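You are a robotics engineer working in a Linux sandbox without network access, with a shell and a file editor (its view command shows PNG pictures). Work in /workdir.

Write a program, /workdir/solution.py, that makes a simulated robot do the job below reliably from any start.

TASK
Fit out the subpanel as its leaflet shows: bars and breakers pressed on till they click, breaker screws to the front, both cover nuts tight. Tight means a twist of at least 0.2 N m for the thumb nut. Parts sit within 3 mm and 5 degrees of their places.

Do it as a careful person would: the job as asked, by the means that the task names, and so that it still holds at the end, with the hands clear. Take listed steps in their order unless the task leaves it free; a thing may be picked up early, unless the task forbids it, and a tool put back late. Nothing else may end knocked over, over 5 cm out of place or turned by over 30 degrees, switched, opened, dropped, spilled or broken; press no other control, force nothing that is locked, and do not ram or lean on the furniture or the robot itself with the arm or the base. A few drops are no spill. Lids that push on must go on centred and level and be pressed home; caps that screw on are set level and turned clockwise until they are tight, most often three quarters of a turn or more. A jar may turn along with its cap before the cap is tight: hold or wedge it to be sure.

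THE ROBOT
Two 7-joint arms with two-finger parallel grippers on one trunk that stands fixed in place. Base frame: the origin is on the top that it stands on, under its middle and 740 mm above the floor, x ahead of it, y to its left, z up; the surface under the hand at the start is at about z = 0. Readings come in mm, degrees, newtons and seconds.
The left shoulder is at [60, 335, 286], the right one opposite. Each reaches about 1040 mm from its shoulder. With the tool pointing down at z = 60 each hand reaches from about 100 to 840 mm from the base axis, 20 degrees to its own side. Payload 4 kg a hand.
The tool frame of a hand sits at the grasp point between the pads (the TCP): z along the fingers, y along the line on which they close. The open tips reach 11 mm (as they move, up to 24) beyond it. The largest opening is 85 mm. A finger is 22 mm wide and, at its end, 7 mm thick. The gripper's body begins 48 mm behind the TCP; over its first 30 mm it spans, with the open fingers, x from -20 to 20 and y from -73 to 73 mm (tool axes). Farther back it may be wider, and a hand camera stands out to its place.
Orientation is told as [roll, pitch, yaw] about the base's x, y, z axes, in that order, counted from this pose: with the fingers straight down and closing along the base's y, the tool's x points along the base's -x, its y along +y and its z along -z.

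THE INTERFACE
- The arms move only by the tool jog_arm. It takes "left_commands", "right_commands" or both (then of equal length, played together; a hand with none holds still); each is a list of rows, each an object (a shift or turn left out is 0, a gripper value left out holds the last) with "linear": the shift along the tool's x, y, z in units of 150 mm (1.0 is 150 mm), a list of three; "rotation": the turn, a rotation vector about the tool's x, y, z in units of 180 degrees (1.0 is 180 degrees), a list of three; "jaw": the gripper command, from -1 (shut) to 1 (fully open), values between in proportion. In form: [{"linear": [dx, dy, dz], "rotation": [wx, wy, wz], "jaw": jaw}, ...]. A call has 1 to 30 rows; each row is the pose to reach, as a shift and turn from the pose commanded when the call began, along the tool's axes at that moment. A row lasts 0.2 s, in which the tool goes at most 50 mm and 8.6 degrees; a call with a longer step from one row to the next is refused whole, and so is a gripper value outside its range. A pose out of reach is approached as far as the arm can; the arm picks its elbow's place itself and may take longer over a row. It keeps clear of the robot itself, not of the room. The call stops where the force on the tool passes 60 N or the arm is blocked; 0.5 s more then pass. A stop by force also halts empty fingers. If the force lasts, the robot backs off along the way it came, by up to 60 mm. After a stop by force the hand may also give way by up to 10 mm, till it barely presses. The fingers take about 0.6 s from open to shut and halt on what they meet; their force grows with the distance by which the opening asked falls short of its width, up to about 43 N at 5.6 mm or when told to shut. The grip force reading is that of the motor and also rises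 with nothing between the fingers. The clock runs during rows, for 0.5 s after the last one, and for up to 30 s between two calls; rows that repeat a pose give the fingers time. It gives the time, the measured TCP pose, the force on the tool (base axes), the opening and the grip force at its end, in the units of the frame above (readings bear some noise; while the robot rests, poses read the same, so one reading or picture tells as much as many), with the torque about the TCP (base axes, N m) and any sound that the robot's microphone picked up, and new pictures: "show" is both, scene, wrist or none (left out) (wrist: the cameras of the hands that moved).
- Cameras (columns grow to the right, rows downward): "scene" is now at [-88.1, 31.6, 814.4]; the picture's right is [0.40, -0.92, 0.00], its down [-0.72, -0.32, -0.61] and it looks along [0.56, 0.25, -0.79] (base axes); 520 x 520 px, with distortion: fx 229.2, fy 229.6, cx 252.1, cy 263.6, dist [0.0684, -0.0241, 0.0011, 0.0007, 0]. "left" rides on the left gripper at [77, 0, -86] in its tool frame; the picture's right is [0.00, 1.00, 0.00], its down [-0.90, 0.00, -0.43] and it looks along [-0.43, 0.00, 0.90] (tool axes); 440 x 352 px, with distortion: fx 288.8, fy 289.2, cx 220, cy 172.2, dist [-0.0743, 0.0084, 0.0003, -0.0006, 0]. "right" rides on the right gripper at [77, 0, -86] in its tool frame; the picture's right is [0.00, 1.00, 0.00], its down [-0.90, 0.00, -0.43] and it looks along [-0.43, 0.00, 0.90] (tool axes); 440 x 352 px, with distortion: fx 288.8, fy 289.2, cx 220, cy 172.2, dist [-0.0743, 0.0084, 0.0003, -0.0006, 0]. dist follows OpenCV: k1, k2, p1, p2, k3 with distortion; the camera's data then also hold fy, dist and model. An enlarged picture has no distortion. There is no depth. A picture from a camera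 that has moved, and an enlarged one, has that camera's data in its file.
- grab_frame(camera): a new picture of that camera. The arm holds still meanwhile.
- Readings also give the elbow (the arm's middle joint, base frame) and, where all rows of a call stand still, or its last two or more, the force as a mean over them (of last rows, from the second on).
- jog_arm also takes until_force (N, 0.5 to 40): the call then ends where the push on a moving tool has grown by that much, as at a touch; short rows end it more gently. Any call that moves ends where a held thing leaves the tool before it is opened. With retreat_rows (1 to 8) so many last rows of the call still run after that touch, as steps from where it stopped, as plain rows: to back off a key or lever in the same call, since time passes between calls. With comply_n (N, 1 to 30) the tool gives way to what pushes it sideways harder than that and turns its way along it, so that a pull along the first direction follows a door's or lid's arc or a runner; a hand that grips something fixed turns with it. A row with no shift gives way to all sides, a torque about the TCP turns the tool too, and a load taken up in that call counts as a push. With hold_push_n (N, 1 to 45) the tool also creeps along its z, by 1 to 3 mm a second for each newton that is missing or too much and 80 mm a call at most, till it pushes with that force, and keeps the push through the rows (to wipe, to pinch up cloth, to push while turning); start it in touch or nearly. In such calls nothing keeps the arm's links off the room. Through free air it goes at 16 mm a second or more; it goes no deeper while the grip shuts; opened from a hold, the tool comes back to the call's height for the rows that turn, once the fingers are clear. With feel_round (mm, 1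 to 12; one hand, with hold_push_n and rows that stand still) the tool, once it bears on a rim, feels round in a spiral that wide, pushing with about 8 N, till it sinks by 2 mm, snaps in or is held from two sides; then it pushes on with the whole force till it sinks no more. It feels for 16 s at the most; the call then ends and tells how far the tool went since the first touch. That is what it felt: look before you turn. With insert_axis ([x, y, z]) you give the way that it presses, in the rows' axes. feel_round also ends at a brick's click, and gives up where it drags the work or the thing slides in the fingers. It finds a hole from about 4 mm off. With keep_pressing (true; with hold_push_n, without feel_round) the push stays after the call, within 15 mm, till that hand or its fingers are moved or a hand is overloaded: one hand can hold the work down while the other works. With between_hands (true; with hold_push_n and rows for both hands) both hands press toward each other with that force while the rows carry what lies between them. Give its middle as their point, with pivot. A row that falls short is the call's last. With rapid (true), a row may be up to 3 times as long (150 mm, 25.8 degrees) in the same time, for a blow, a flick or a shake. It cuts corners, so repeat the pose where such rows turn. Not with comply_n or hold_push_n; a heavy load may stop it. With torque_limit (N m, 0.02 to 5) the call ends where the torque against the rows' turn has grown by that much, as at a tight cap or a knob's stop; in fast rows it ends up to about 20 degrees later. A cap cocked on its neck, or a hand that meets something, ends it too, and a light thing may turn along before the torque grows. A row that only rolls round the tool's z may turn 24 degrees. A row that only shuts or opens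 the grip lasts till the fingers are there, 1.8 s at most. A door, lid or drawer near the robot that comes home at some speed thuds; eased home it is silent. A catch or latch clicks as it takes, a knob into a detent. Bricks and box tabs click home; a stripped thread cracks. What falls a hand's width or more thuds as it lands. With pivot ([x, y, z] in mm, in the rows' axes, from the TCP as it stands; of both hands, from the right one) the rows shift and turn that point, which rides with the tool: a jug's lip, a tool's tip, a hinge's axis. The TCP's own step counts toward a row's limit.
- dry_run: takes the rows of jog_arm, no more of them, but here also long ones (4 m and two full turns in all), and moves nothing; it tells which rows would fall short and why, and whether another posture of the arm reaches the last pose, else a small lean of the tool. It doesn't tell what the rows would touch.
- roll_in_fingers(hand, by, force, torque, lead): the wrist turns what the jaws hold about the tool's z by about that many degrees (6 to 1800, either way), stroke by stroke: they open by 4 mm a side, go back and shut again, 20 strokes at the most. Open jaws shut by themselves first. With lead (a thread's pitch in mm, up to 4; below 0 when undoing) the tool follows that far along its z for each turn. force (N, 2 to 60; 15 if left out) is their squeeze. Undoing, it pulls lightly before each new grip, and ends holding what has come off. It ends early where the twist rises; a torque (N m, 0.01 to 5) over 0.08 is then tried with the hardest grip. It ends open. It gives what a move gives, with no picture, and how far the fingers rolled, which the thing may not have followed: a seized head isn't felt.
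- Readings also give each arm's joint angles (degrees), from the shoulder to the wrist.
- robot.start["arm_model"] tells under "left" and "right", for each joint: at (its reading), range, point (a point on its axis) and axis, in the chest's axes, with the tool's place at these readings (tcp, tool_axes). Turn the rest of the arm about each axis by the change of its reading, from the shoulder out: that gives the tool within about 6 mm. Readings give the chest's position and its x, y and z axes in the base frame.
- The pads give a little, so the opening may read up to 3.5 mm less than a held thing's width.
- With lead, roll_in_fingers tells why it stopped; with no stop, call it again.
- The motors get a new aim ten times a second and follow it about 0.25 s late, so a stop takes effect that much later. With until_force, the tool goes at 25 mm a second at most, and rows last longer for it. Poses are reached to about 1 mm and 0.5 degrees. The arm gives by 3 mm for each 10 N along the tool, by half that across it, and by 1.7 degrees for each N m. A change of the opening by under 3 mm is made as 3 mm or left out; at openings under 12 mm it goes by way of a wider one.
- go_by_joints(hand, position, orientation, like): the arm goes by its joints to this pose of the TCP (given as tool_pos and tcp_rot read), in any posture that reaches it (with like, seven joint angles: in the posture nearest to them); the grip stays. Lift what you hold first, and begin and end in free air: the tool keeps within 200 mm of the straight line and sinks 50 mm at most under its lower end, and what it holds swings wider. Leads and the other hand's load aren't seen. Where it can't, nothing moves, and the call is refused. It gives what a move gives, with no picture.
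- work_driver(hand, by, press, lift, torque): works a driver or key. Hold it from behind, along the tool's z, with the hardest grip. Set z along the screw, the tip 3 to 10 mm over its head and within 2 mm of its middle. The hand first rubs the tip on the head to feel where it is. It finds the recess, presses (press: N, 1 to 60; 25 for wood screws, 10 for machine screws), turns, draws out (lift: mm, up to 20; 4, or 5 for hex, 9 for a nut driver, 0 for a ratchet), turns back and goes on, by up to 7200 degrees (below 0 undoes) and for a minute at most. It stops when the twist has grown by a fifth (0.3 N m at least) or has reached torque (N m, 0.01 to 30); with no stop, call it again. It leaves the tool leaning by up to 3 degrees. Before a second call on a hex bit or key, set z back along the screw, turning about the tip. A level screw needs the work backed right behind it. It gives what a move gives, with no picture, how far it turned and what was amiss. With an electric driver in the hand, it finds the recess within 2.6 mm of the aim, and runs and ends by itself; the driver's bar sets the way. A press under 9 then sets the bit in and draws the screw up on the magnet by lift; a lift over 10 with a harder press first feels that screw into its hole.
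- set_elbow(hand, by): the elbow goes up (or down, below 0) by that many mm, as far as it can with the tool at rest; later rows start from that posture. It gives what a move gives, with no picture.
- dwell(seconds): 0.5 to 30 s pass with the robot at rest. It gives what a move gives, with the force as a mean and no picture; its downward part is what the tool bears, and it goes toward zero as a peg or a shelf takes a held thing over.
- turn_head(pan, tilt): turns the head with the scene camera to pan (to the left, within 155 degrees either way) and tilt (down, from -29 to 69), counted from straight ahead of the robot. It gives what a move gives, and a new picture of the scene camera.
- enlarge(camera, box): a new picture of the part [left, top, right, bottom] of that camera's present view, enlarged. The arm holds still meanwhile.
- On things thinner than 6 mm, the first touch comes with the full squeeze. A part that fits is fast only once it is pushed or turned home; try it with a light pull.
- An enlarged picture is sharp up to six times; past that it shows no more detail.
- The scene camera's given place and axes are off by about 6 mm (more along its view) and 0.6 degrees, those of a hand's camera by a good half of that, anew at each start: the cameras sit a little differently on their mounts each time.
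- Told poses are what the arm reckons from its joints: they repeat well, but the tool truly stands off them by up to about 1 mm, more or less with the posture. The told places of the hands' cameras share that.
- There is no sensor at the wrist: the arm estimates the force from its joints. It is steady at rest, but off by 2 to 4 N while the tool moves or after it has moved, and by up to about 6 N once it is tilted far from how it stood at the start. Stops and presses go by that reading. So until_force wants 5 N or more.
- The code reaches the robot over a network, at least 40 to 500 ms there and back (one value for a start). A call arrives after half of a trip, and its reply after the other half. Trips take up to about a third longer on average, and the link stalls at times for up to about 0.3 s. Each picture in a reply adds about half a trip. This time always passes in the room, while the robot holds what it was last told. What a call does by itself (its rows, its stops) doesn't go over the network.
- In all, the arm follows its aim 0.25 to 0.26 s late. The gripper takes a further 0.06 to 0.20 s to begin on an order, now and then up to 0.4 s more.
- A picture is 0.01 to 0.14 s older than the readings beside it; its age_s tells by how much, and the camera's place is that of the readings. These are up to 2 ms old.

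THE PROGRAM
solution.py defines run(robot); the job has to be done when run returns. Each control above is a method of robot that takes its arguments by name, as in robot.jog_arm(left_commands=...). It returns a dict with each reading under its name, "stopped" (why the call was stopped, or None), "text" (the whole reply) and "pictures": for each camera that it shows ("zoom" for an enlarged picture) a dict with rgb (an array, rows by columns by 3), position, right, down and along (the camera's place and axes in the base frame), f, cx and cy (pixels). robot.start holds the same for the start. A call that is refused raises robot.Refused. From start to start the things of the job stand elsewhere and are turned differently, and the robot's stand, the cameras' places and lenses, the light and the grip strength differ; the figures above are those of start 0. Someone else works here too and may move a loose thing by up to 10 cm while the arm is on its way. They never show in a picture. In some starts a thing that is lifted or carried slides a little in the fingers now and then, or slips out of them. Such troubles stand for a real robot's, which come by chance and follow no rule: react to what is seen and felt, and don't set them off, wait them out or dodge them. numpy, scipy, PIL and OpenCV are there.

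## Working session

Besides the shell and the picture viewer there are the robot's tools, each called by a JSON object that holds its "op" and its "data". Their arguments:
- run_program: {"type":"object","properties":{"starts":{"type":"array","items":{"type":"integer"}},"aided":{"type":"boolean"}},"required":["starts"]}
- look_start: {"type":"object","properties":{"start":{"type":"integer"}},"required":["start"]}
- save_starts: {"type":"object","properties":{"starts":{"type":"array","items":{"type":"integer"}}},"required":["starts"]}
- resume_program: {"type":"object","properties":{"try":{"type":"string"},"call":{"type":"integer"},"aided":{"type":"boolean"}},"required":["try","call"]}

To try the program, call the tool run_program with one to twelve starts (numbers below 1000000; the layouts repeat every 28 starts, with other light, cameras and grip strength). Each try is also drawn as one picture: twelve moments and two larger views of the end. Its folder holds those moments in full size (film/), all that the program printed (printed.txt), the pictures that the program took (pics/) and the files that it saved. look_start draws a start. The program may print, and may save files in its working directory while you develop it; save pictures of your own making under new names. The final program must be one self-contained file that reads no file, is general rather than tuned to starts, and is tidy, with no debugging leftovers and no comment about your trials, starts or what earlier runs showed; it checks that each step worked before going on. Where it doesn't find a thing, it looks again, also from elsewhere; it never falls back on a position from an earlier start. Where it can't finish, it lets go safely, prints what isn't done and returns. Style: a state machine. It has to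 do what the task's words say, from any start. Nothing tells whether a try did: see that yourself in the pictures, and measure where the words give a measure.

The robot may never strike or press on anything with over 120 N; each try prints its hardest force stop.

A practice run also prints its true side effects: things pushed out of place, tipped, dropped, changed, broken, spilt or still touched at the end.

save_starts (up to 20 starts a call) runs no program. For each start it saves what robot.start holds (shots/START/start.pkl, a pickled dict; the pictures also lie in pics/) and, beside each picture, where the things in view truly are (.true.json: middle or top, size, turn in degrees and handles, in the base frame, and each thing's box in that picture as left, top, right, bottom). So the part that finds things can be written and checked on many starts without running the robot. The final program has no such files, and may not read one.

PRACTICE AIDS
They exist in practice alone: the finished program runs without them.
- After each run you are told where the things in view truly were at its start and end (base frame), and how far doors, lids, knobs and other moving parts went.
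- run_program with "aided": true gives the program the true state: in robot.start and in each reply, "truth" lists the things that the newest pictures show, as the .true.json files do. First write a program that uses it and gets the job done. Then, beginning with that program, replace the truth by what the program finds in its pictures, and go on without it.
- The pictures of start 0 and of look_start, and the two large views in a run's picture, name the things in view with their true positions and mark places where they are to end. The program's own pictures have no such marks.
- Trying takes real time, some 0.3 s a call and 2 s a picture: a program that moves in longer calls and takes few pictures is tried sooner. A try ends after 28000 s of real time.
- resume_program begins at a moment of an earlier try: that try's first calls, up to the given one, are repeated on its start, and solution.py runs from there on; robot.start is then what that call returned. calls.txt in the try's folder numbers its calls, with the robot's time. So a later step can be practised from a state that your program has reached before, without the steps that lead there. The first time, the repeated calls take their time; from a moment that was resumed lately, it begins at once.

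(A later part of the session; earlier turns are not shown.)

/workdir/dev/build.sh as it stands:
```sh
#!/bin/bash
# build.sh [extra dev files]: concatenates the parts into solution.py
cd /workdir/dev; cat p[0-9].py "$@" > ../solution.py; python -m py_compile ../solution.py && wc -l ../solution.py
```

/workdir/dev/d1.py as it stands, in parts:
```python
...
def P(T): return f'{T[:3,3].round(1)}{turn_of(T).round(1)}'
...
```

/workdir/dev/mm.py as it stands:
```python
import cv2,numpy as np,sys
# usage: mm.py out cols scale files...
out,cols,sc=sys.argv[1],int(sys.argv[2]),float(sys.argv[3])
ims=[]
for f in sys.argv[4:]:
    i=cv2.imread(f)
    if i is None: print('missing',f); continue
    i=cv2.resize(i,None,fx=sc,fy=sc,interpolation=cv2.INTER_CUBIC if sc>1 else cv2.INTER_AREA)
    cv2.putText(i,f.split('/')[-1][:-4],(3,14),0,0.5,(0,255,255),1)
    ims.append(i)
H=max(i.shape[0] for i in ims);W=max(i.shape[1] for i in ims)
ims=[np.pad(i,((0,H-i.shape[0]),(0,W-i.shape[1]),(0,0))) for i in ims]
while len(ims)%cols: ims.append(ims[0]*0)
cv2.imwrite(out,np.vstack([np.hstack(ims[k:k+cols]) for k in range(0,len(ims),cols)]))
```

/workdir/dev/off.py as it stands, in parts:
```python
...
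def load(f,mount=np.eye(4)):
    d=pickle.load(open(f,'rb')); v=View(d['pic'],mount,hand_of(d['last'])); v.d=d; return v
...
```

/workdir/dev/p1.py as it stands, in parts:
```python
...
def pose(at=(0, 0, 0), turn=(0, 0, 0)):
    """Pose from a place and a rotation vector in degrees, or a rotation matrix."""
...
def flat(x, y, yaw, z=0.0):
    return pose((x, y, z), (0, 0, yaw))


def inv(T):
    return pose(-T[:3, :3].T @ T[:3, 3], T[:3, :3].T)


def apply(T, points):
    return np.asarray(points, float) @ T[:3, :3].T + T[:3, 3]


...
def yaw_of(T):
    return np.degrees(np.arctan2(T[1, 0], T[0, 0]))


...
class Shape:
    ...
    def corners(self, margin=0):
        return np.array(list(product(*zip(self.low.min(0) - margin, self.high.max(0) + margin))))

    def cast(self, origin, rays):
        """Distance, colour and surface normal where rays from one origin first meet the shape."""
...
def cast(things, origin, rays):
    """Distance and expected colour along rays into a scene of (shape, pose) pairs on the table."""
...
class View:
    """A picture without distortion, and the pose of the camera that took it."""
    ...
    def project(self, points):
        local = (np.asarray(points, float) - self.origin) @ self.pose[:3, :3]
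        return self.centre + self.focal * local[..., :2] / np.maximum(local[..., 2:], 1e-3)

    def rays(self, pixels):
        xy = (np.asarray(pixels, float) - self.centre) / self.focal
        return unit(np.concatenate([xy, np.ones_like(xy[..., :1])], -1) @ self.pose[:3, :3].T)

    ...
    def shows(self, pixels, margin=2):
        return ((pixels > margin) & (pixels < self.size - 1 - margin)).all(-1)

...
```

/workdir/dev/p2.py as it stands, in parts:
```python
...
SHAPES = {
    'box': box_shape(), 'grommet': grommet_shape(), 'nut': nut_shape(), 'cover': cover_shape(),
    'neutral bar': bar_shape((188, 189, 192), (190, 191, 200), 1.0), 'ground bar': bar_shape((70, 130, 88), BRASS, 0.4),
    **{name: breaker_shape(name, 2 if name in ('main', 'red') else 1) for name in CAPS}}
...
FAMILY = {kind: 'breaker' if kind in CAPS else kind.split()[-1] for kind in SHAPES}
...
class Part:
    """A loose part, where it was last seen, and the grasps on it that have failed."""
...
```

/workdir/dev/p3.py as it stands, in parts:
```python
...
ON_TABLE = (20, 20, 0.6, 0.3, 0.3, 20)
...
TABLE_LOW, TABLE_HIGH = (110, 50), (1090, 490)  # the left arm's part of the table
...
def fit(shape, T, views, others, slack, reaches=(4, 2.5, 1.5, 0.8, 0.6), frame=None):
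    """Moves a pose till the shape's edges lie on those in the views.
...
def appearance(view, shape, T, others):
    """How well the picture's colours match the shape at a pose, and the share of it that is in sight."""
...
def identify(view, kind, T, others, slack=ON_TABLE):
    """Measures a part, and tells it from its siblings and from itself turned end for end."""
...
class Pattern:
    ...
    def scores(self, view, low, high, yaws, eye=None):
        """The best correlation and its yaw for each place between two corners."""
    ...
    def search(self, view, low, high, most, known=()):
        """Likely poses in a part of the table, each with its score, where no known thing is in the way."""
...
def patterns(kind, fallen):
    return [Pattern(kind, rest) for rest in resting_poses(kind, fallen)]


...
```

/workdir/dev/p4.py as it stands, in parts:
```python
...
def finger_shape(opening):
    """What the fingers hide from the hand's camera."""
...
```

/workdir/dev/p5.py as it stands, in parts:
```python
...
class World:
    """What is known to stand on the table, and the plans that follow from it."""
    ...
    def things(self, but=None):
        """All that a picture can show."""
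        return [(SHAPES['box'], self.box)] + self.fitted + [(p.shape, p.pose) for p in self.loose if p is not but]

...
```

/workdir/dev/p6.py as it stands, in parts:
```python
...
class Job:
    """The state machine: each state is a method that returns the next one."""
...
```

```bash
cd /workdir; ls runs/018_start0 | wc -l; du -sh runs/018_start0; df -h /workdir | tail -1; head -c 1500 runs/018_start0/printed.txt; echo; head -120 runs/018_start0/log.txt | cut -c1-220
```

```text
11470
3.2G	runs/018_start0
/dev/vda        252G  5.0G   77G   7% /

prepare [grommet #1] t=0 effort=0
   3 t=3 jog_ p=[451.  434.8 341.9] s=180 l=[0. 0.] e=[0. 0. 0.] F=[0. 0. 0.] w=85.1 g=0.0  
   4 t=8 jog_ p=[451.  434.8 341.7] s=180 l=[-0.  0.] e=[ 0.   0.  -0.2] F=[-0.6 -1.8  0.6] w=85.1 g=0.1  
   5 t=11 jog_10 p=[451.6 435.4 342. ] s=20 l=[ 0. -0.] e=[0.6 0.6 0.1] F=[1.5 1.1 0.6] w=85.1 g=0.1  
find_box [grommet #1] t=11 effort=0
   6 t=13 jog_7 p=[529.4 248.6 289.5] s=0 l=[ -0. -25.] e=[-0.2 -0.4  0.3] F=[ 2.   0.7 -0.2] w=85.1 g=0.0  
   7 t=14 dwel p=[529.5 248.7 289.5] s=0 l=[ -0. -25.] e=[-0.1 -0.3  0.3] F=[ 2.   0.6 -0.1] w=85.1 g=0.1  
   look v001_find_box f=267 call 8
   9 t=22 jog_15 p=[556.7 270.  205.1] s=80 l=[-0. -0.] e=[0.  0.2 0.4] F=[ 1.4 -3.5  2.3] w=85.1 g=0.0  
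   10 t=24 dwel p=[556.5 270.1 205.1] s=80 l=[-0. -0.] e=[-0.2  0.3  0.4] F=[ 1.4 -3.5  2.3] w=85.1 g=0.1  
   look v002_find_box f=277 call 11
   12 t=28 jog_17 p=[456.3 217.7 177.8] s=0 l=[  0. -45.] e=[ 0.1 -0.5  0.1] F=[ 1.  -1.5 -1. ] w=85.1 g=0.1  
   13 t=30 dwel p=[456.5 218.1 178.1] s=0 l=[  0. -45.] e=[ 0.3 -0.1  0.4] F=[ 1.  -1.5 -1. ] w=85.1 g=0.1  
   look v003_find_box f=272 call 14
   15 t=33 jog_7 p=[577.4 218.6 159.2] s=0 l=[-0.  0.] e=[ 0.3  0.3 -0.4] F=[ 0.6  0.1 -0.4] w=85.1 g=0.1  
   16 t=34 dwel p=[577.4 218.7 159.4] s=0 l=[-0. -0.] e=[ 0.3  0.4 -0.2] F=[ 1.3 -1.7  1.2] w=85.1 g=0.0  
   look v004_find_box f=268 call 17
   18 t=37 jog_9 p=[570.3 177.1 195.4] s=-60 l=[ 0. -0.] e=[ 0.3 -0.4 -0.3] F=[ 2.1 -1.1 -0.4] w=85.1 g=0.1  
   19 t=38 dwel p=[570.3 177.3 195.5] s=-60 l=[ 0. -0.] e=[ 0.3 -0.2 -0.2] F=[ 2.1 -1.1 -0.4] w=85.1 g=0.0  
   look v005_find_box f=267 call 20
     box support 0.74 change [-2.7 -5.8 -3.2][ 0.1 -0.  -0. ]
     box support 0.67 change [ 3.7 -0.6 -2.8][-0.2 -0.4  0.2]
     box support 0.73 change [ 0.6 -0.5 -3. ][ 0.1  0.2 -0.1]
     box support 0.69 change [ 5.1 -1.3 -2.4][ 0.1 -0.2 -0. ]
     mount [ 4.5  0.1 -3.3][ 0.  -0.   0.3] box [549.  214.    0.2][ 0.  -0.1 -0.3]
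survey [grommet #1] t=38 effort=0
   21 t=42 jog_12 p=[449.1 319.5 229.4] s=0 l=[ -0. -25.] e=[-0.   0.4  0.2] F=[ 2.6 -1.2 -0.8] w=85.1 g=0.0  
   22 t=44 dwel p=[449.3 319.4 229.4] s=0 l=[ -0. -25.] e=[0.2 0.3 0.2] F=[ 2.7 -1.2 -0.8] w=85.1 g=0.0  
   look v006_survey f=267 call 23
   24 t=46 jog_5 p=[363.5 259.7 293.5] s=0 l=[ 0. -0.] e=[0.2 0.7 0.5] F=[ 1.3 -1.1  2.3] w=85.1 g=0.1  
   25 t=47 dwel p=[363.6 259.8 293.5] s=0 l=[ 0. -0.] e=[0.3 0.8 0.5] F=[ 1.4 -1.2  2.3] w=85.1 g=0.0  
   look v007_survey f=267 call 26
   27 t=50 jog_9 p=[629.9 298.9 229.2] s=0 l=[  0. -25.] e=[ 0.8 -0.2 -0. ] F=[ 1.  -1.9 -0.3] w=85.1 g=0.1  
   28 t=52 dwel p=[629.5 299.  229.4] s=0 l=[  0. -25.] e=[ 0.4 -0.1  0.2] F=[ 1.  -1.9 -0.4] w=85.1 g=0.1  
   look v008_survey f=267 call 29
   30 t=54 jog_6 p=[769.7 249.  239. ] s=0 l=[  0. -25.] e=[ 0.5 -0.1 -0.2] F=[1.  0.6 1.5] w=85.1 g=0.1  
   31 t=55 dwel p=[769.3 249.5 239.2] s=0 l=[  0. -25.] e=[ 0.1  0.4 -0. ] F=[1.5 1.2 1.9] w=85.1 g=0.1  
   look v009_survey f=267 call 32
   33 t=57 jog_4 p=[868.2 259.8 223.8] s=-0 l=[ -0. -40.] e=[-0.1  0.7  0.7] F=[ 0.6 -1.5  2.5] w=85.1 g=0.1  
   34 t=58 dwel p=[868.1 259.7 223.9] s=-0 l=[ -0. -40.] e=[-0.2  0.6  0.8] F=[ 0.5 -1.6  2.5] w=85.1 g=0.0  
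   look v010_survey f=267 call 35
     discover v006_survey 9.0s wanted 20: ['neutral bar [466. 354.   0.] 3 up1.0', 'ground bar [622. 371.   0.] 174 up1.0', 'grommet [665. 410.  -0.] -1 up1.0', 'grommet [610. 438.  -0.] 11 up1.0', 'nut [376. 345.   0.] 
     discover v007_survey 6.2s wanted 14: ['cover [247. 230.   0.] 88 up1.0']
     confirm neutral bar [466.7 352.9] -> neutral bar score 0.43 sight 0.75 moved [-0.6  3.1 -0. ][-0.  -0.  -1.1] False 
     discover v008_survey 6.2s wanted 13: ['main [734. 125.  -0.] 3 up1.0', 'yellow [822. 121.  -0.] -17 up1.0', 'yellow [726. 323.   0.] 2 up1.0', 'yellow [826. 381.  -0.] 14 up1.0', 'blue [798. 249.  -0.] 5 up1.0']
     discover v009_survey 5.4s wanted 8: ['yellow [984. 388.  -0.] 16 up1.0', 'yellow [911. 272.  -0.] -25 up1.0', 'white [977. 159.  -0.] -4 up1.0', 'white [906. 391.  -0.] 9 up1.0', 'blue [921. 103.  -0.] -31 up1.0', '
     discover v010_survey 1.0s wanted 1: []
search [grommet #1] t=58 effort=0
   36 t=93 jog_16 p=[393.2 384.3 142.6] s=0 l=[ -0. -15.] e=[ 0.1 -0.  -0. ] F=[ 2.6 -2.6  1. ] w=85.1 g=0.1  
   37 t=94 dwel p=[393.4 384.2 142.5] s=0 l=[ -0. -15.] e=[ 0.3 -0.1 -0.1] F=[ 2.7 -2.6  0.9] w=85.1 g=0.1  
   look v011_search f=267 call 38
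     discover v011_search 0.7s wanted 1: []
   39 t=97 jog_5 p=[499.3 384.3 139.2] s=0 l=[  0. -25.] e=[ 0.9 -0.  -0.1] F=[ 1.4 -0.6  0.8] w=85.1 g=0.1  
   40 t=98 dwel p=[498.9 384.4 139.2] s=0 l=[  0. -25.] e=[ 0.5  0.1 -0.1] F=[ 1.4 -0.7  0.8] w=85.1 g=0.0  
   look v012_search f=267 call 41
     confirm grommet [607.2 322.4] -> grommet score 0.32 sight 1.00 moved [-0.  -1.4  0. ][-0.   0.   3.4] False REMOVED
     discover v012_search 0.9s wanted 2: []
   42 t=102 jog_5 p=[628.7 384.7 139.3] s=0 l=[  0. -25.] e=[0.3 0.4 0. ] F=[ 0.9 -1.9  1. ] w=85.1 g=0.1  
   43 t=103 dwel p=[628.8 384.8 139.3] s=0 l=[  0. -25.] e=[0.4 0.5 0. ] F=[ 0.8 -2.1  0.6] w=85.1 g=0.1  
   look v013_search f=267 call 44
     discover v013_search 0.8s wanted 2: []
   45 t=106 jog_5 p=[748.8 384.6 139.2] s=0 l=[  0. -25.] e=[ 0.4  0.3 -0.1] F=[ 0.1 -3.2  1. ] w=85.1 g=0.1  
   46 t=108 dwel p=[748.6 384.8 139.1] s=0 l=[  0. -25.] e=[ 0.2  0.5 -0.2] F=[ 0.  -3.1  0.9] w=85.1 g=0.1  
   look v014_search f=267 call 47
     discover v014_search 1.0s wanted 2: []
   48 t=111 jog_4 p=[835.1 384.5 131.3] s=0 l=[ -0. -35.] e=[ 0.4  0.2 -0.4] F=[1.2 0.  1.6] w=85.1 g=0.0  
   49 t=113 dwel p=[834.8 384.9 131.5] s=0 l=[ -0. -35.] e=[ 0.1  0.6 -0.2] F=[1.3 0.1 1.5] w=85.1 g=0.0  
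   look v015_search f=267 call 50
     confirm yellow [825.2 380.6] -> yellow score 0.44 sight 1.00 moved [-0.1  0.6  0.1][ 0.  -0.  -0.2] False 
     discover v015_search 1.2s wanted 2: []
   51 t=117 jog_4 p=[898.8 384.3 116.7] s=0 l=[  0. -52.] e=[ 0.2 -0.   0.2] F=[ 0.6 -2.3 -1. ] w=85.1 g=0.1  
   52 t=118 dwel p=[898.9 384.6 116.4] s=0 l=[  0. -52.] e=[ 0.3  0.3 -0.1] F=[ 0.6 -2.2 -1. ] w=85.1 g=0.1  
   look v016_search f=267 call 53
     discover v016_search 1.0s wanted 2: []
   54 t=124 jog_17 p=[393.  159.3 143.2] s=0 l=[  0. -15.] e=[-0.1 -0.   0.6] F=[ 2.3 -0.7  0.2] w=85.1 g=0.0  
   55 t=125 dwel p=[393.5 159.2 143. ] s=-0 l=[ -0. -15.] e=[ 0.4 -0.1  0.4] F=[ 2.3 -0.8  0.3] w=85.1 g=0.1  
   look v017_search f=267 call 56
     discover v017_search 1.3s wanted 2: []
   57 t=129 jog_5 p=[499.  159.4 139.8] s=0 l=[  0. -25.] e=[0.6 0.1 0.5] F=[-0.9  0.1 -0.6] w=85.1 g=0.2  
   58 t=130 dwel p=[499.1 159.6 139.7] s=0 l=[  0. -25.] e=[0.7 0.3 0.4] F=[-0.5  0.1 -0.4] w=85.1 g=0.1  
   look v018_search f=267 call 59
     discover v018_search 1.1s wanted 2: []
   60 t=134 jog_5 p=[629.1 159.7 139. ] s=0 l=[  0. -25.] e=[ 0.7  0.4 -0.3] F=[ 1.5 -2.7 -0.4] w=85.1 g=0.0  
   61 t=135 dwel p=[628.8 159.7 139.2] s=0 l=[  0. -25.] e=[ 0.4  0.4 -0.1] F=[ 1.5 -2.7 -0.5] w=85.1 g=0.1  
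   look v019_search f=267 call 62
     discover v019_search 1.1s wanted 2: []
   63 t=139 jog_5 p=[749.4 159.8 139.5] s=-0 l=[ -0. -25.] e=[1.  0.5 0.2] F=[ 1.6 -1.7 -0.9] w=85.1 g=0.0  
   64 t=140 dwel p=[749.  159.9 139.7] s=0 l=[  0. -25.] e=[0.6 0.6 0.4] F=[ 1.  -1.8 -0.3] w=85.1 g=0.0  
   look v020_search f=267 call 65
     discover v020_search 1.3s wanted 2: []
   66 t=144 jog_4 p=[834.5 159.4 131.3] s=0 l=[  0. -35.] e=[-0.2  0.1 -0.4] F=[ 0.1 -0.8 -0.3] w=85.1 g=0.1  
   67 t=145 dwel p=[834.8 159.7 132.2] s=0 l=[  0. -35.] e=[0.1 0.4 0.5] F=[ 1.  -1.4  0.3] w=85.1 g=0.1  
   look v021_search f=267 call 68
     discover v021_search 1.0s wanted 2: []
   69 t=149 jog_4 p=[898.9 159.1 116.9] s=0 l=[  0. -52.] e=[ 0.3 -0.2  0.4] F=[ 1.5 -0.2 -1.3] w=85.1 g=0.1  
   70 t=150 dwel p=[899.1 159.5 116.8] s=0 l=[  0. -52.] e=[0.5 0.2 0.3] F=[-0.2 -0.9 -1.2] w=85.1 g=0.1  
   look v022_search f=267 call 71
     discover v022_search 1.1s wanted 2: []
   72 t=156 jog_17 p=[416.1 370.3 166.8] s=70 l=[-0. -0.] e=[0.6 0.  0.2] F=[2.3 0.  1.6] w=85.1 g=0.0  
   73 t=158 dwel p=[415.9 370.3 166.9] s=70 l=[-0. -0.] e=[0.4 0.  0.3] F=[1.7 0.9 1.4] w=85.1 g=0.0  
   look v023_search f=267 call 74
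     discover v023_search 7.6s wanted 2: []
   75 t=168 jog_6 p=[565.9 370.1 166.3] s=70 l=[-0. -0.] e=[ 0.4 -0.2 -0.3] F=[ 1.5 -0.8  0.3] w=85.1 g=0.0  
   76 t=169 dwel p=[565.6 370.1 166.5] s=70 l=[-0. -0.] e=[ 0.1 -0.2 -0.1] F=[ 1.5 -0.7  0.2] w=85.1 g=0.1  
   look v024_search f=267 call 77
     confirm neutral bar [466.6 353.1] -> neutral bar score 0.42 sight 1.00 moved [-0.1  0.6  0.1][ 0.   0.  -0.3] False 
     discover v024_search 7.7s wanted 2: ['grommet [609. 324.  -0.] 166 up1.0']
   78 t=180 jog_6 p=[715.6 370.  166.7] s=70 l=[-0. -0.] e=[ 0.1 -0.3  0.1] F=[ 0.8 -0.1 -0.4] w=85.1 g=0.1  
   79 t=181 dwel p=[715.4 370.3 167. ] s=70 l=[-0. -0.] e=[-0.1  0.   0.4] F=[ 0.7  0.  -0.3] w=85.1 g=0.1  
   look v025_search f=267 call 80
     confirm neutral bar [466.6 353.1] -> neutral bar score 0.28 sight 0.60 moved [-0.5  1.4  0. ][ 0.  -0.  -0.1] False REMOVED
     discover v025_search 6.9s wanted 2: []
   81 t=192 jog_12 p=[350.7 329.  197.3] s=0 l=[-0. 10.] e=[ 0.3 -0.2 -0. ] F=[ 2.4 -0.3  0.9] w=85.1 g=0.0  
   82 t=194 dwel p=[350.7 329.  197.3] s=0 l=[-0. 10.] e=[ 0.3 -0.2 -0. ] F=[2.4 0.3 0.6] w=85.1 g=0.0  
   look v026_search f=267 call 83
     discover v026_search 3.8s wanted 2: []
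choose [grommet #1] t=194 effort=0
     plan fit grommet [609.5 438.5  -0.2] yaw 11 w 13/27 spin 11 lean [-0.1  0. ] to [659.4 302.1]
inspect [grommet #1] t=194 effort=0
   84 t=202 jog_10 p=[609.8 438.9 117.1] s=11 l=[-0.  0.] e=[ 0.3  0.3 -0.1] F=[ 0.4 -1.2  0.9] w=85.1 g=0.1  
```

```bash
cd /workdir
cd runs/018_start0; python - <<'EOF'
import os,re
for f in os.listdir('.'):
    m=re.match(r'v(\d+)_',f)
    if m and int(m.group(1))>50: os.remove(f)
EOF
rm -rf pics; head -400 log.txt > l && mv l log.txt; du -sh .; sed -n 120,135p log.txt | cut -c1-200; grep -h "discover v00[69]" log.txt; cd ../..; python dev/mm.py tmp/m.png 3 0.9 runs/018_start0/v{006,008,009,012,013,015,024,025,027}_*.jpg
```

```text
22M	.
   84 t=202 jog_10 p=[609.8 438.9 117.1] s=11 l=[-0.  0.] e=[ 0.3  0.3 -0.1] F=[ 0.4 -1.2  0.9] w=85.1 g=0.1  
   look v027_inspect f=413 call 85
     confirm grommet [609.5 438.5] -> grommet score 0.86 sight 1.00 moved [-0.7 -1.   0. ][-0.1  0.1  0.1] True 
search [grommet #1] t=202 effort=0
   86 t=205 jog_8 p=[392.8 384.5 142.4] s=0 l=[ -0. -15.] e=[-0.3  0.2 -0.2] F=[ 0.9 -0.9  2.1] w=85.1 g=0.1  
   87 t=206 dwel p=[393.2 384.5 142.2] s=0 l=[ -0. -15.] e=[ 0.1  0.2 -0.4] F=[ 0.9 -0.9  1.9] w=85.1 g=0.0  
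   look v028_search f=267 call 88
     discover v028_search 1.2s wanted 2: ['neutral bar [466. 354.   0.] 3 up1.0']
   89 t=209 jog_5 p=[498.9 384.4 139.1] s=0 l=[ -0. -25.] e=[ 0.5  0.1 -0.2] F=[ 1.  -1.3 -1.7] w=85.1 g=0.1  
   90 t=211 dwel p=[498.6 384.5 139.1] s=0 l=[ -0. -25.] e=[ 0.2  0.2 -0.2] F=[ 1.  -1.3 -1.8] w=85.1 g=0.1  
   look v029_search f=267 call 91
     discover v029_search 0.4s wanted 1: []
   92 t=214 jog_5 p=[629.  384.6 139. ] s=0 l=[ -0. -25.] e=[ 0.6  0.3 -0.3] F=[ 0.3  0.  -1.8] w=85.1 g=0.1  
   93 t=215 dwel p=[628.7 384.8 139.1] s=0 l=[ -0. -25.] e=[ 0.3  0.5 -0.2] F=[ 0.3  0.  -1.7] w=85.1 g=0.1  
   look v030_search f=267 call 94
     discover v030_search 0.4s wanted 1: []
     discover v006_survey 9.0s wanted 20: ['neutral bar [466. 354.   0.] 3 up1.0', 'ground bar [622. 371.   0.] 174 up1.0', 'grommet [665. 410.  -0.] -1 up1.0', 'grommet [610. 438.  -0.] 11 up1.0', 'nut [376. 345.   0.] -0 up1.0', 'nut [462. 407.   0.] -0 up1.0']
     discover v009_survey 5.4s wanted 8: ['yellow [984. 388.  -0.] 16 up1.0', 'yellow [911. 272.  -0.] -25 up1.0', 'white [977. 159.  -0.] -4 up1.0', 'white [906. 391.  -0.] 9 up1.0', 'blue [921. 103.  -0.] -31 up1.0', 'blue [978. 263.  -0.] -28 up1.0', 'blank [848. 285.   0.] -7 up1.0', 'grommet [607. 322.  -0.] -1 up1.0']
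```

View /workdir/tmp/m.png

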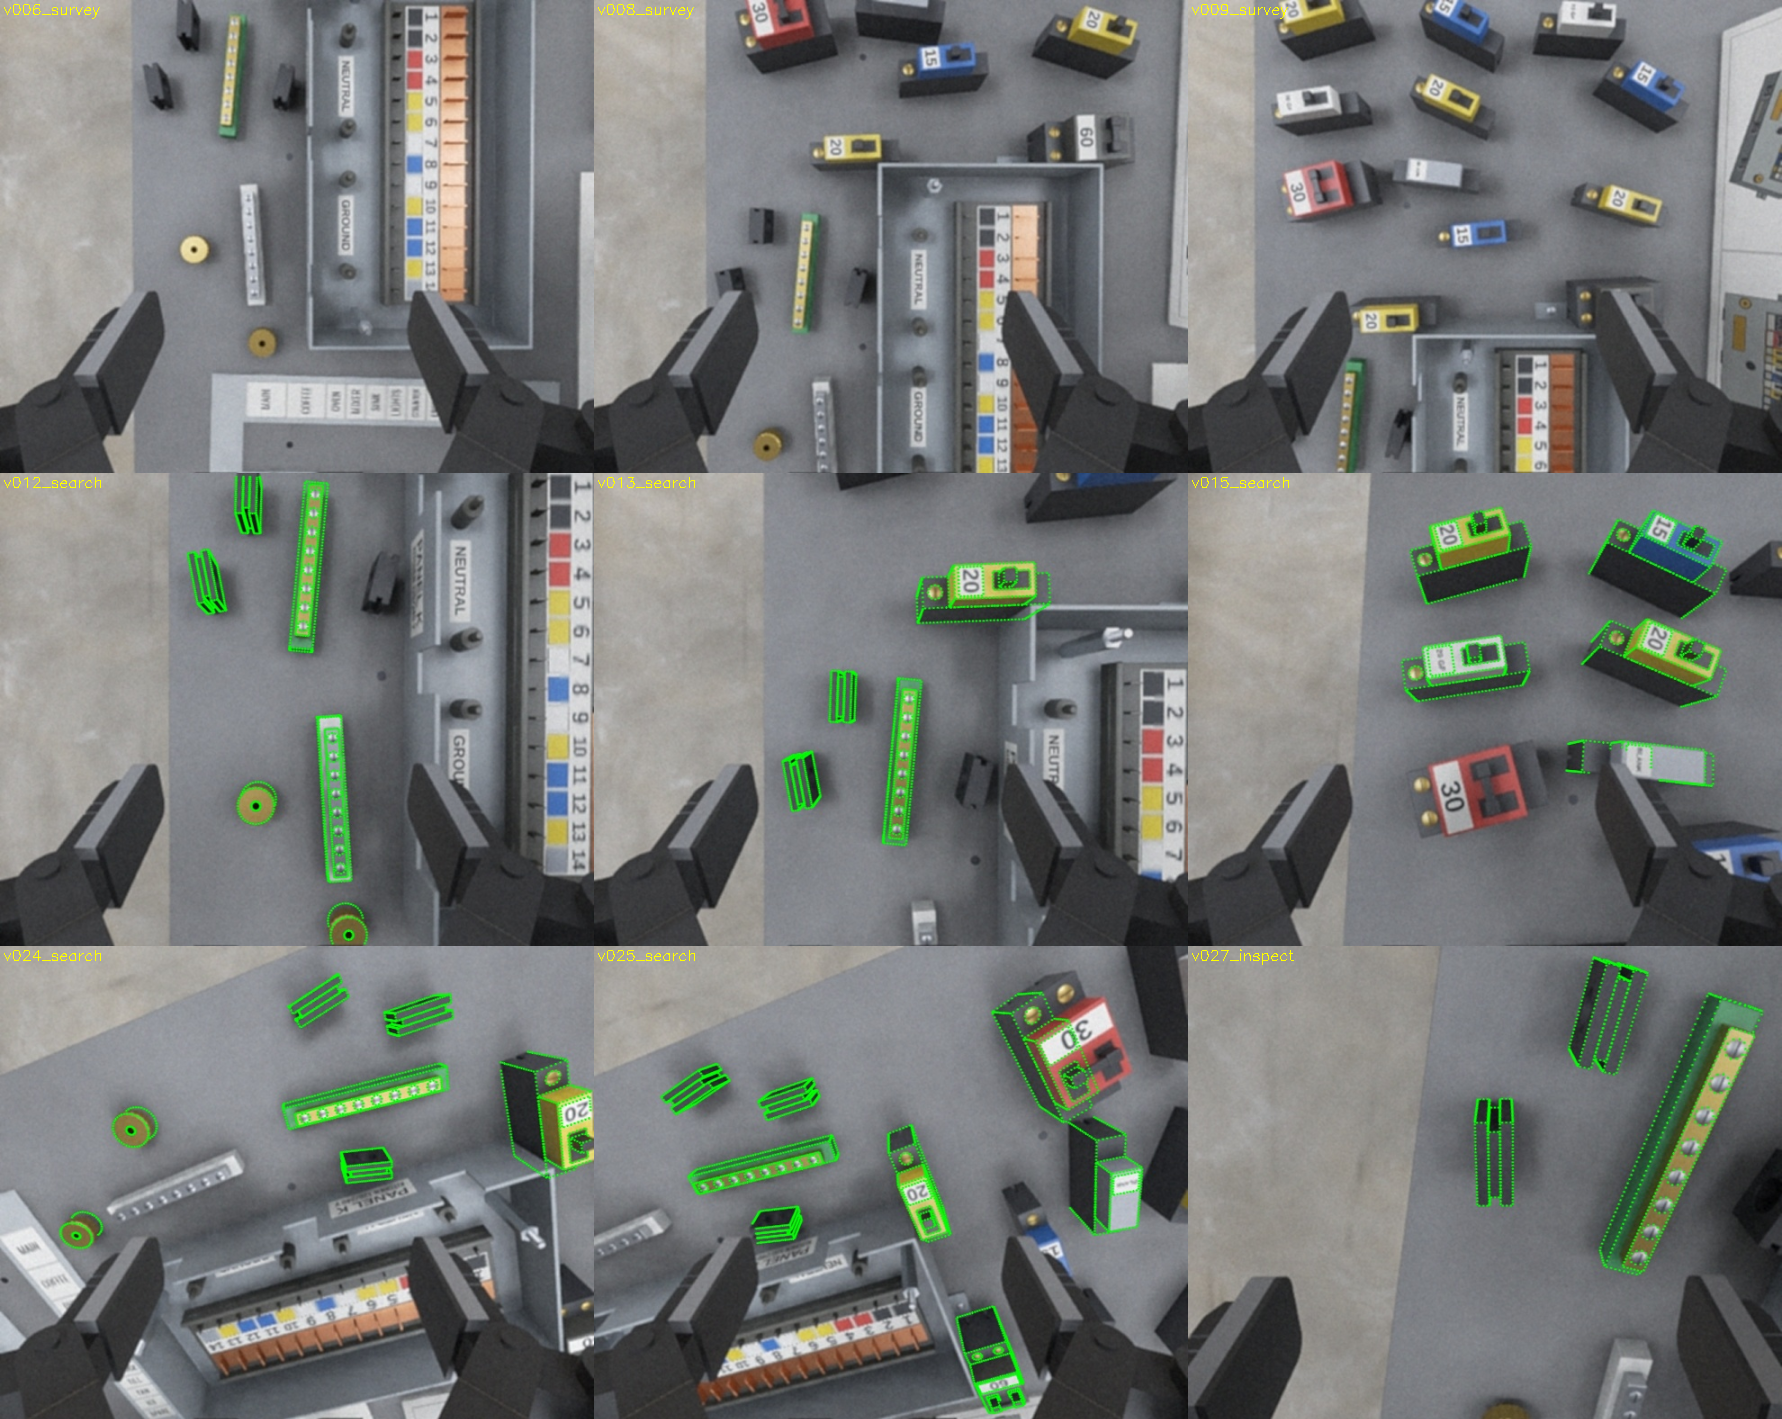

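```bash
cd /workdir/dev; cat >> off.py <<'EOF'
def loadv(f):
    if not f.endswith('.pkl'): f=glob.glob(f+'*.pkl')[0]
    d=pickle.load(open(f,'rb')); v=View.__new__(View); v.__dict__.update(d['view']); v.rgb=cv2.imdecode(v.rgb,1).astype(np.float32)
    v.hand=[(finger_shape(d['opening']),d['tool'])]; v.d=d; return v
def world_of(v):
    d=v.d['world']; w=World(d['box']); w.loose=[Part(k,T) for k,T in d['loose']]; w.fitted=[(SHAPES[k],T) for k,T in d['fitted']]; w.leaflet_foot=d['foot']; return w
EOF
cat > t13.py <<'EOF'
from off import *
from collections import defaultdict
cal=pickle.load(open('../tmp/cal.pkl','rb')); ref=pickle.load(open('../tmp/ref.pkl','rb'))
for s in ref:
    d=f'../runs/007_start{s}/'; m,box=cal[s]; parts=ref[s][1]; col=defaultdict(list)
    vs=[load(d+n+'.pkl',m) for n in ('s1a','s2a','s2b','s3a','s3b','c0','c1','c2','c3')]
    if s==0: vs+=[loadv(f'../runs/018_start0/v{n:03d}') for n in range(11,27)]
    for v in vs:
        for k,T in parts:
            if k in('nut','cover'): continue
            oth=[(SHAPES['box'],box)]+[(SHAPES[a],b) for a,b in parts if b is not T]
            if appearance(v,SHAPES[k],T,oth)[1]<0.8: continue
            T,sup=fit(SHAPES[k],T,[v],oth,ON_TABLE,(2,1))
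            c=v.project(apply(T,SHAPES[k].corners())); px=np.stack(np.meshgrid(*(np.arange(a,b,1.) for a,b in zip(c.min(0),c.max(0)))),-1).reshape(-1,2); px=px[v.shows(px)]
            r=v.rays(px); dist,cc,nn=SHAPES[k].cast(apply(inv(T),v.origin),r@T[:3,:3]); d2,_=cast(oth+v.hand,v.origin,r); nn=nn@T[:3,:3].T
            ok=np.isfinite(dist)&(dist<d2)&(cc==SHAPES[k].colour[0]).all(1); rgb=v.rgb[px[:,1].astype(int),px[:,0].astype(int)].mean(1)/v.grey.mean()*121.7/SHAPES[k].colour[0].mean()
            for name,n in (('+x',(1,0,0)),('-x',(-1,0,0)),('+y',(0,1,0)),('-y',(0,-1,0)),('top',(0,0,1))):
                w=ok&(nn@n>0.8)
                if w.sum()>40: col[FAMILY[k] if k!='neutral bar' else 'neu',name].append(np.median(rgb[w]))
    for fam in ('breaker','grommet','neu'): print(s,fam,' '.join(f'{n}:{np.median(col[fam,n]):.2f}({len(col[fam,n])})' for n in ('+x','-x','+y','-y','top') if col[fam,n]),end=' | ')
    print()
v=loadv('../runs/018_start0/v012'); P=patterns('grommet',False)[0]; c=np.array([609,324.])
pl,sc,y=P.scores(v,c-30,c+30,P.yaws); b=np.unravel_index(sc.argmax(),sc.shape); print(sc[b],pl[b]-c,y[b])
pl,sc,y=P.scores(v,c-24,c+24,P.yaws,v.origin-(*c,0)); b=np.unravel_index(sc.argmax(),sc.shape); print(sc[b],pl[b]-c,y[b])
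w=world_of(v); w.loose=[p for p in w.loose if np.hypot(*(p.pose[:2,3]-c))>10]
for s_,T in P.search(v,TABLE_LOW,TABLE_HIGH,3,w.things()): r=identify(v,'grommet',T,w.things()); print(round(s_,2),T[:2,3],yaw_of(T),r.pose[:2,3],yaw_of(r.pose),r.score,r.in_sight)
print(identify(v,'grommet',flat(609,324,166),w.things())[2:])
EOF
python t13.py
```

```text
0 breaker +x:0.97(6) -x:0.57(36) +y:0.76(18) -y:0.67(10) top:1.00(47) | 0 grommet +x:0.45(4) -x:0.34(9) +y:0.52(6) -y:0.48(14) top:0.93(22) | 0 neu +x:0.68(1) +y:0.56(4) -y:0.51(3) top:0.80(7) | 
2 breaker -x:0.60(14) +y:0.70(7) -y:0.71(5) top:1.06(17) | 2 grommet -x:0.33(8) +y:0.55(1) -y:0.48(7) top:1.02(9) | 2 neu +y:0.64(1) -y:0.28(1) top:0.75(2) | 
6 breaker +x:0.97(1) -x:0.56(14) +y:0.92(8) -y:0.75(5) top:1.04(15) | 6 grommet -x:0.42(5) -y:0.47(8) top:1.05(8) | 6 neu -y:0.51(1) top:0.57(1) | 
11 breaker +x:0.82(1) -x:0.55(15) +y:0.76(3) -y:0.50(5) top:1.05(17) | 11 grommet +x:0.49(1) -x:0.37(4) +y:1.03(1) -y:0.42(8) top:1.06(9) | 11 neu +y:0.67(1) -y:0.31(1) top:0.79(2) | 
13 breaker -x:0.55(11) +y:0.62(3) -y:0.70(5) top:1.03(16) | 13 grommet -x:0.34(5) -y:0.44(10) top:1.15(11) | 13 neu +x:0.75(1) -y:0.49(3) top:0.60(3) | 
18 breaker +x:0.77(1) -x:0.58(12) +y:0.83(5) -y:0.62(3) top:1.00(15) | 18 grommet -x:0.36(7) +y:0.62(1) -y:0.45(6) top:1.03(7) | 18 neu +x:0.85(1) -y:0.48(1) top:0.69(1) | 
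19 breaker +x:0.92(1) -x:0.58(13) +y:0.75(5) -y:0.65(5) top:1.01(16) | 19 grommet +x:0.82(1) -x:0.30(5) -y:0.43(9) top:0.96(10) | 19 neu -y:0.54(2) top:0.67(2) | 
0.63885456 [-12.  -9.] 0.0
0.5897511 [-9. -6.] 90.0
0.7 [478.38 231.22] 0.0 [477.8 231.5] -0.2683590925750539 0.5940338051220206 0.8536754507628294
0.61 [665.88 229.72] 0.0 [664.84 230.76] 0.07876473190457095 0.5762851455297144 0.6925981873111783
0.61 [604.38 307.72] 165.0 [606.75 305.87] 166.12896103946045 0.4021309679905551 0.8199791883454735
(0.5479441579213631, 1.0)
```

```bash
cd /workdir; ls dev; wc -l dev/p*.py dev/d1.py; cat dev/build.sh
```

```text
build.sh
cal1.py
d1.py
df2.py
dimfit.py
e1.py
e2.py
e3.py
e4.py
e5.py
e6.py
geo.py
lib.py
mm.py
off.py
p1.py
p2.py
p3.py
p4.py
p5.py
p6.py
shapes_p.py
sub.py
t1.py
t10.py
t11.py
t12.py
t13.py
t2.py
t3.py
t4.py
t5.py
t6.py
t7.py
t8.py
t9.py
tri.py
vis.py
x1.py
x2.py
x3.py
x4.py
x5.py
xlib.py
  238 dev/p1.py
  140 dev/p2.py
  211 dev/p3.py
  161 dev/p4.py
  344 dev/p5.py
  368 dev/p6.py
   83 dev/d1.py
 1545 total
#!/bin/bash
# build.sh [extra dev files]: concatenates the parts into solution.py
cd /workdir/dev; cat p[0-9].py "$@" > ../solution.py; python -m py_compile ../solution.py && wc -l ../solution.py
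```

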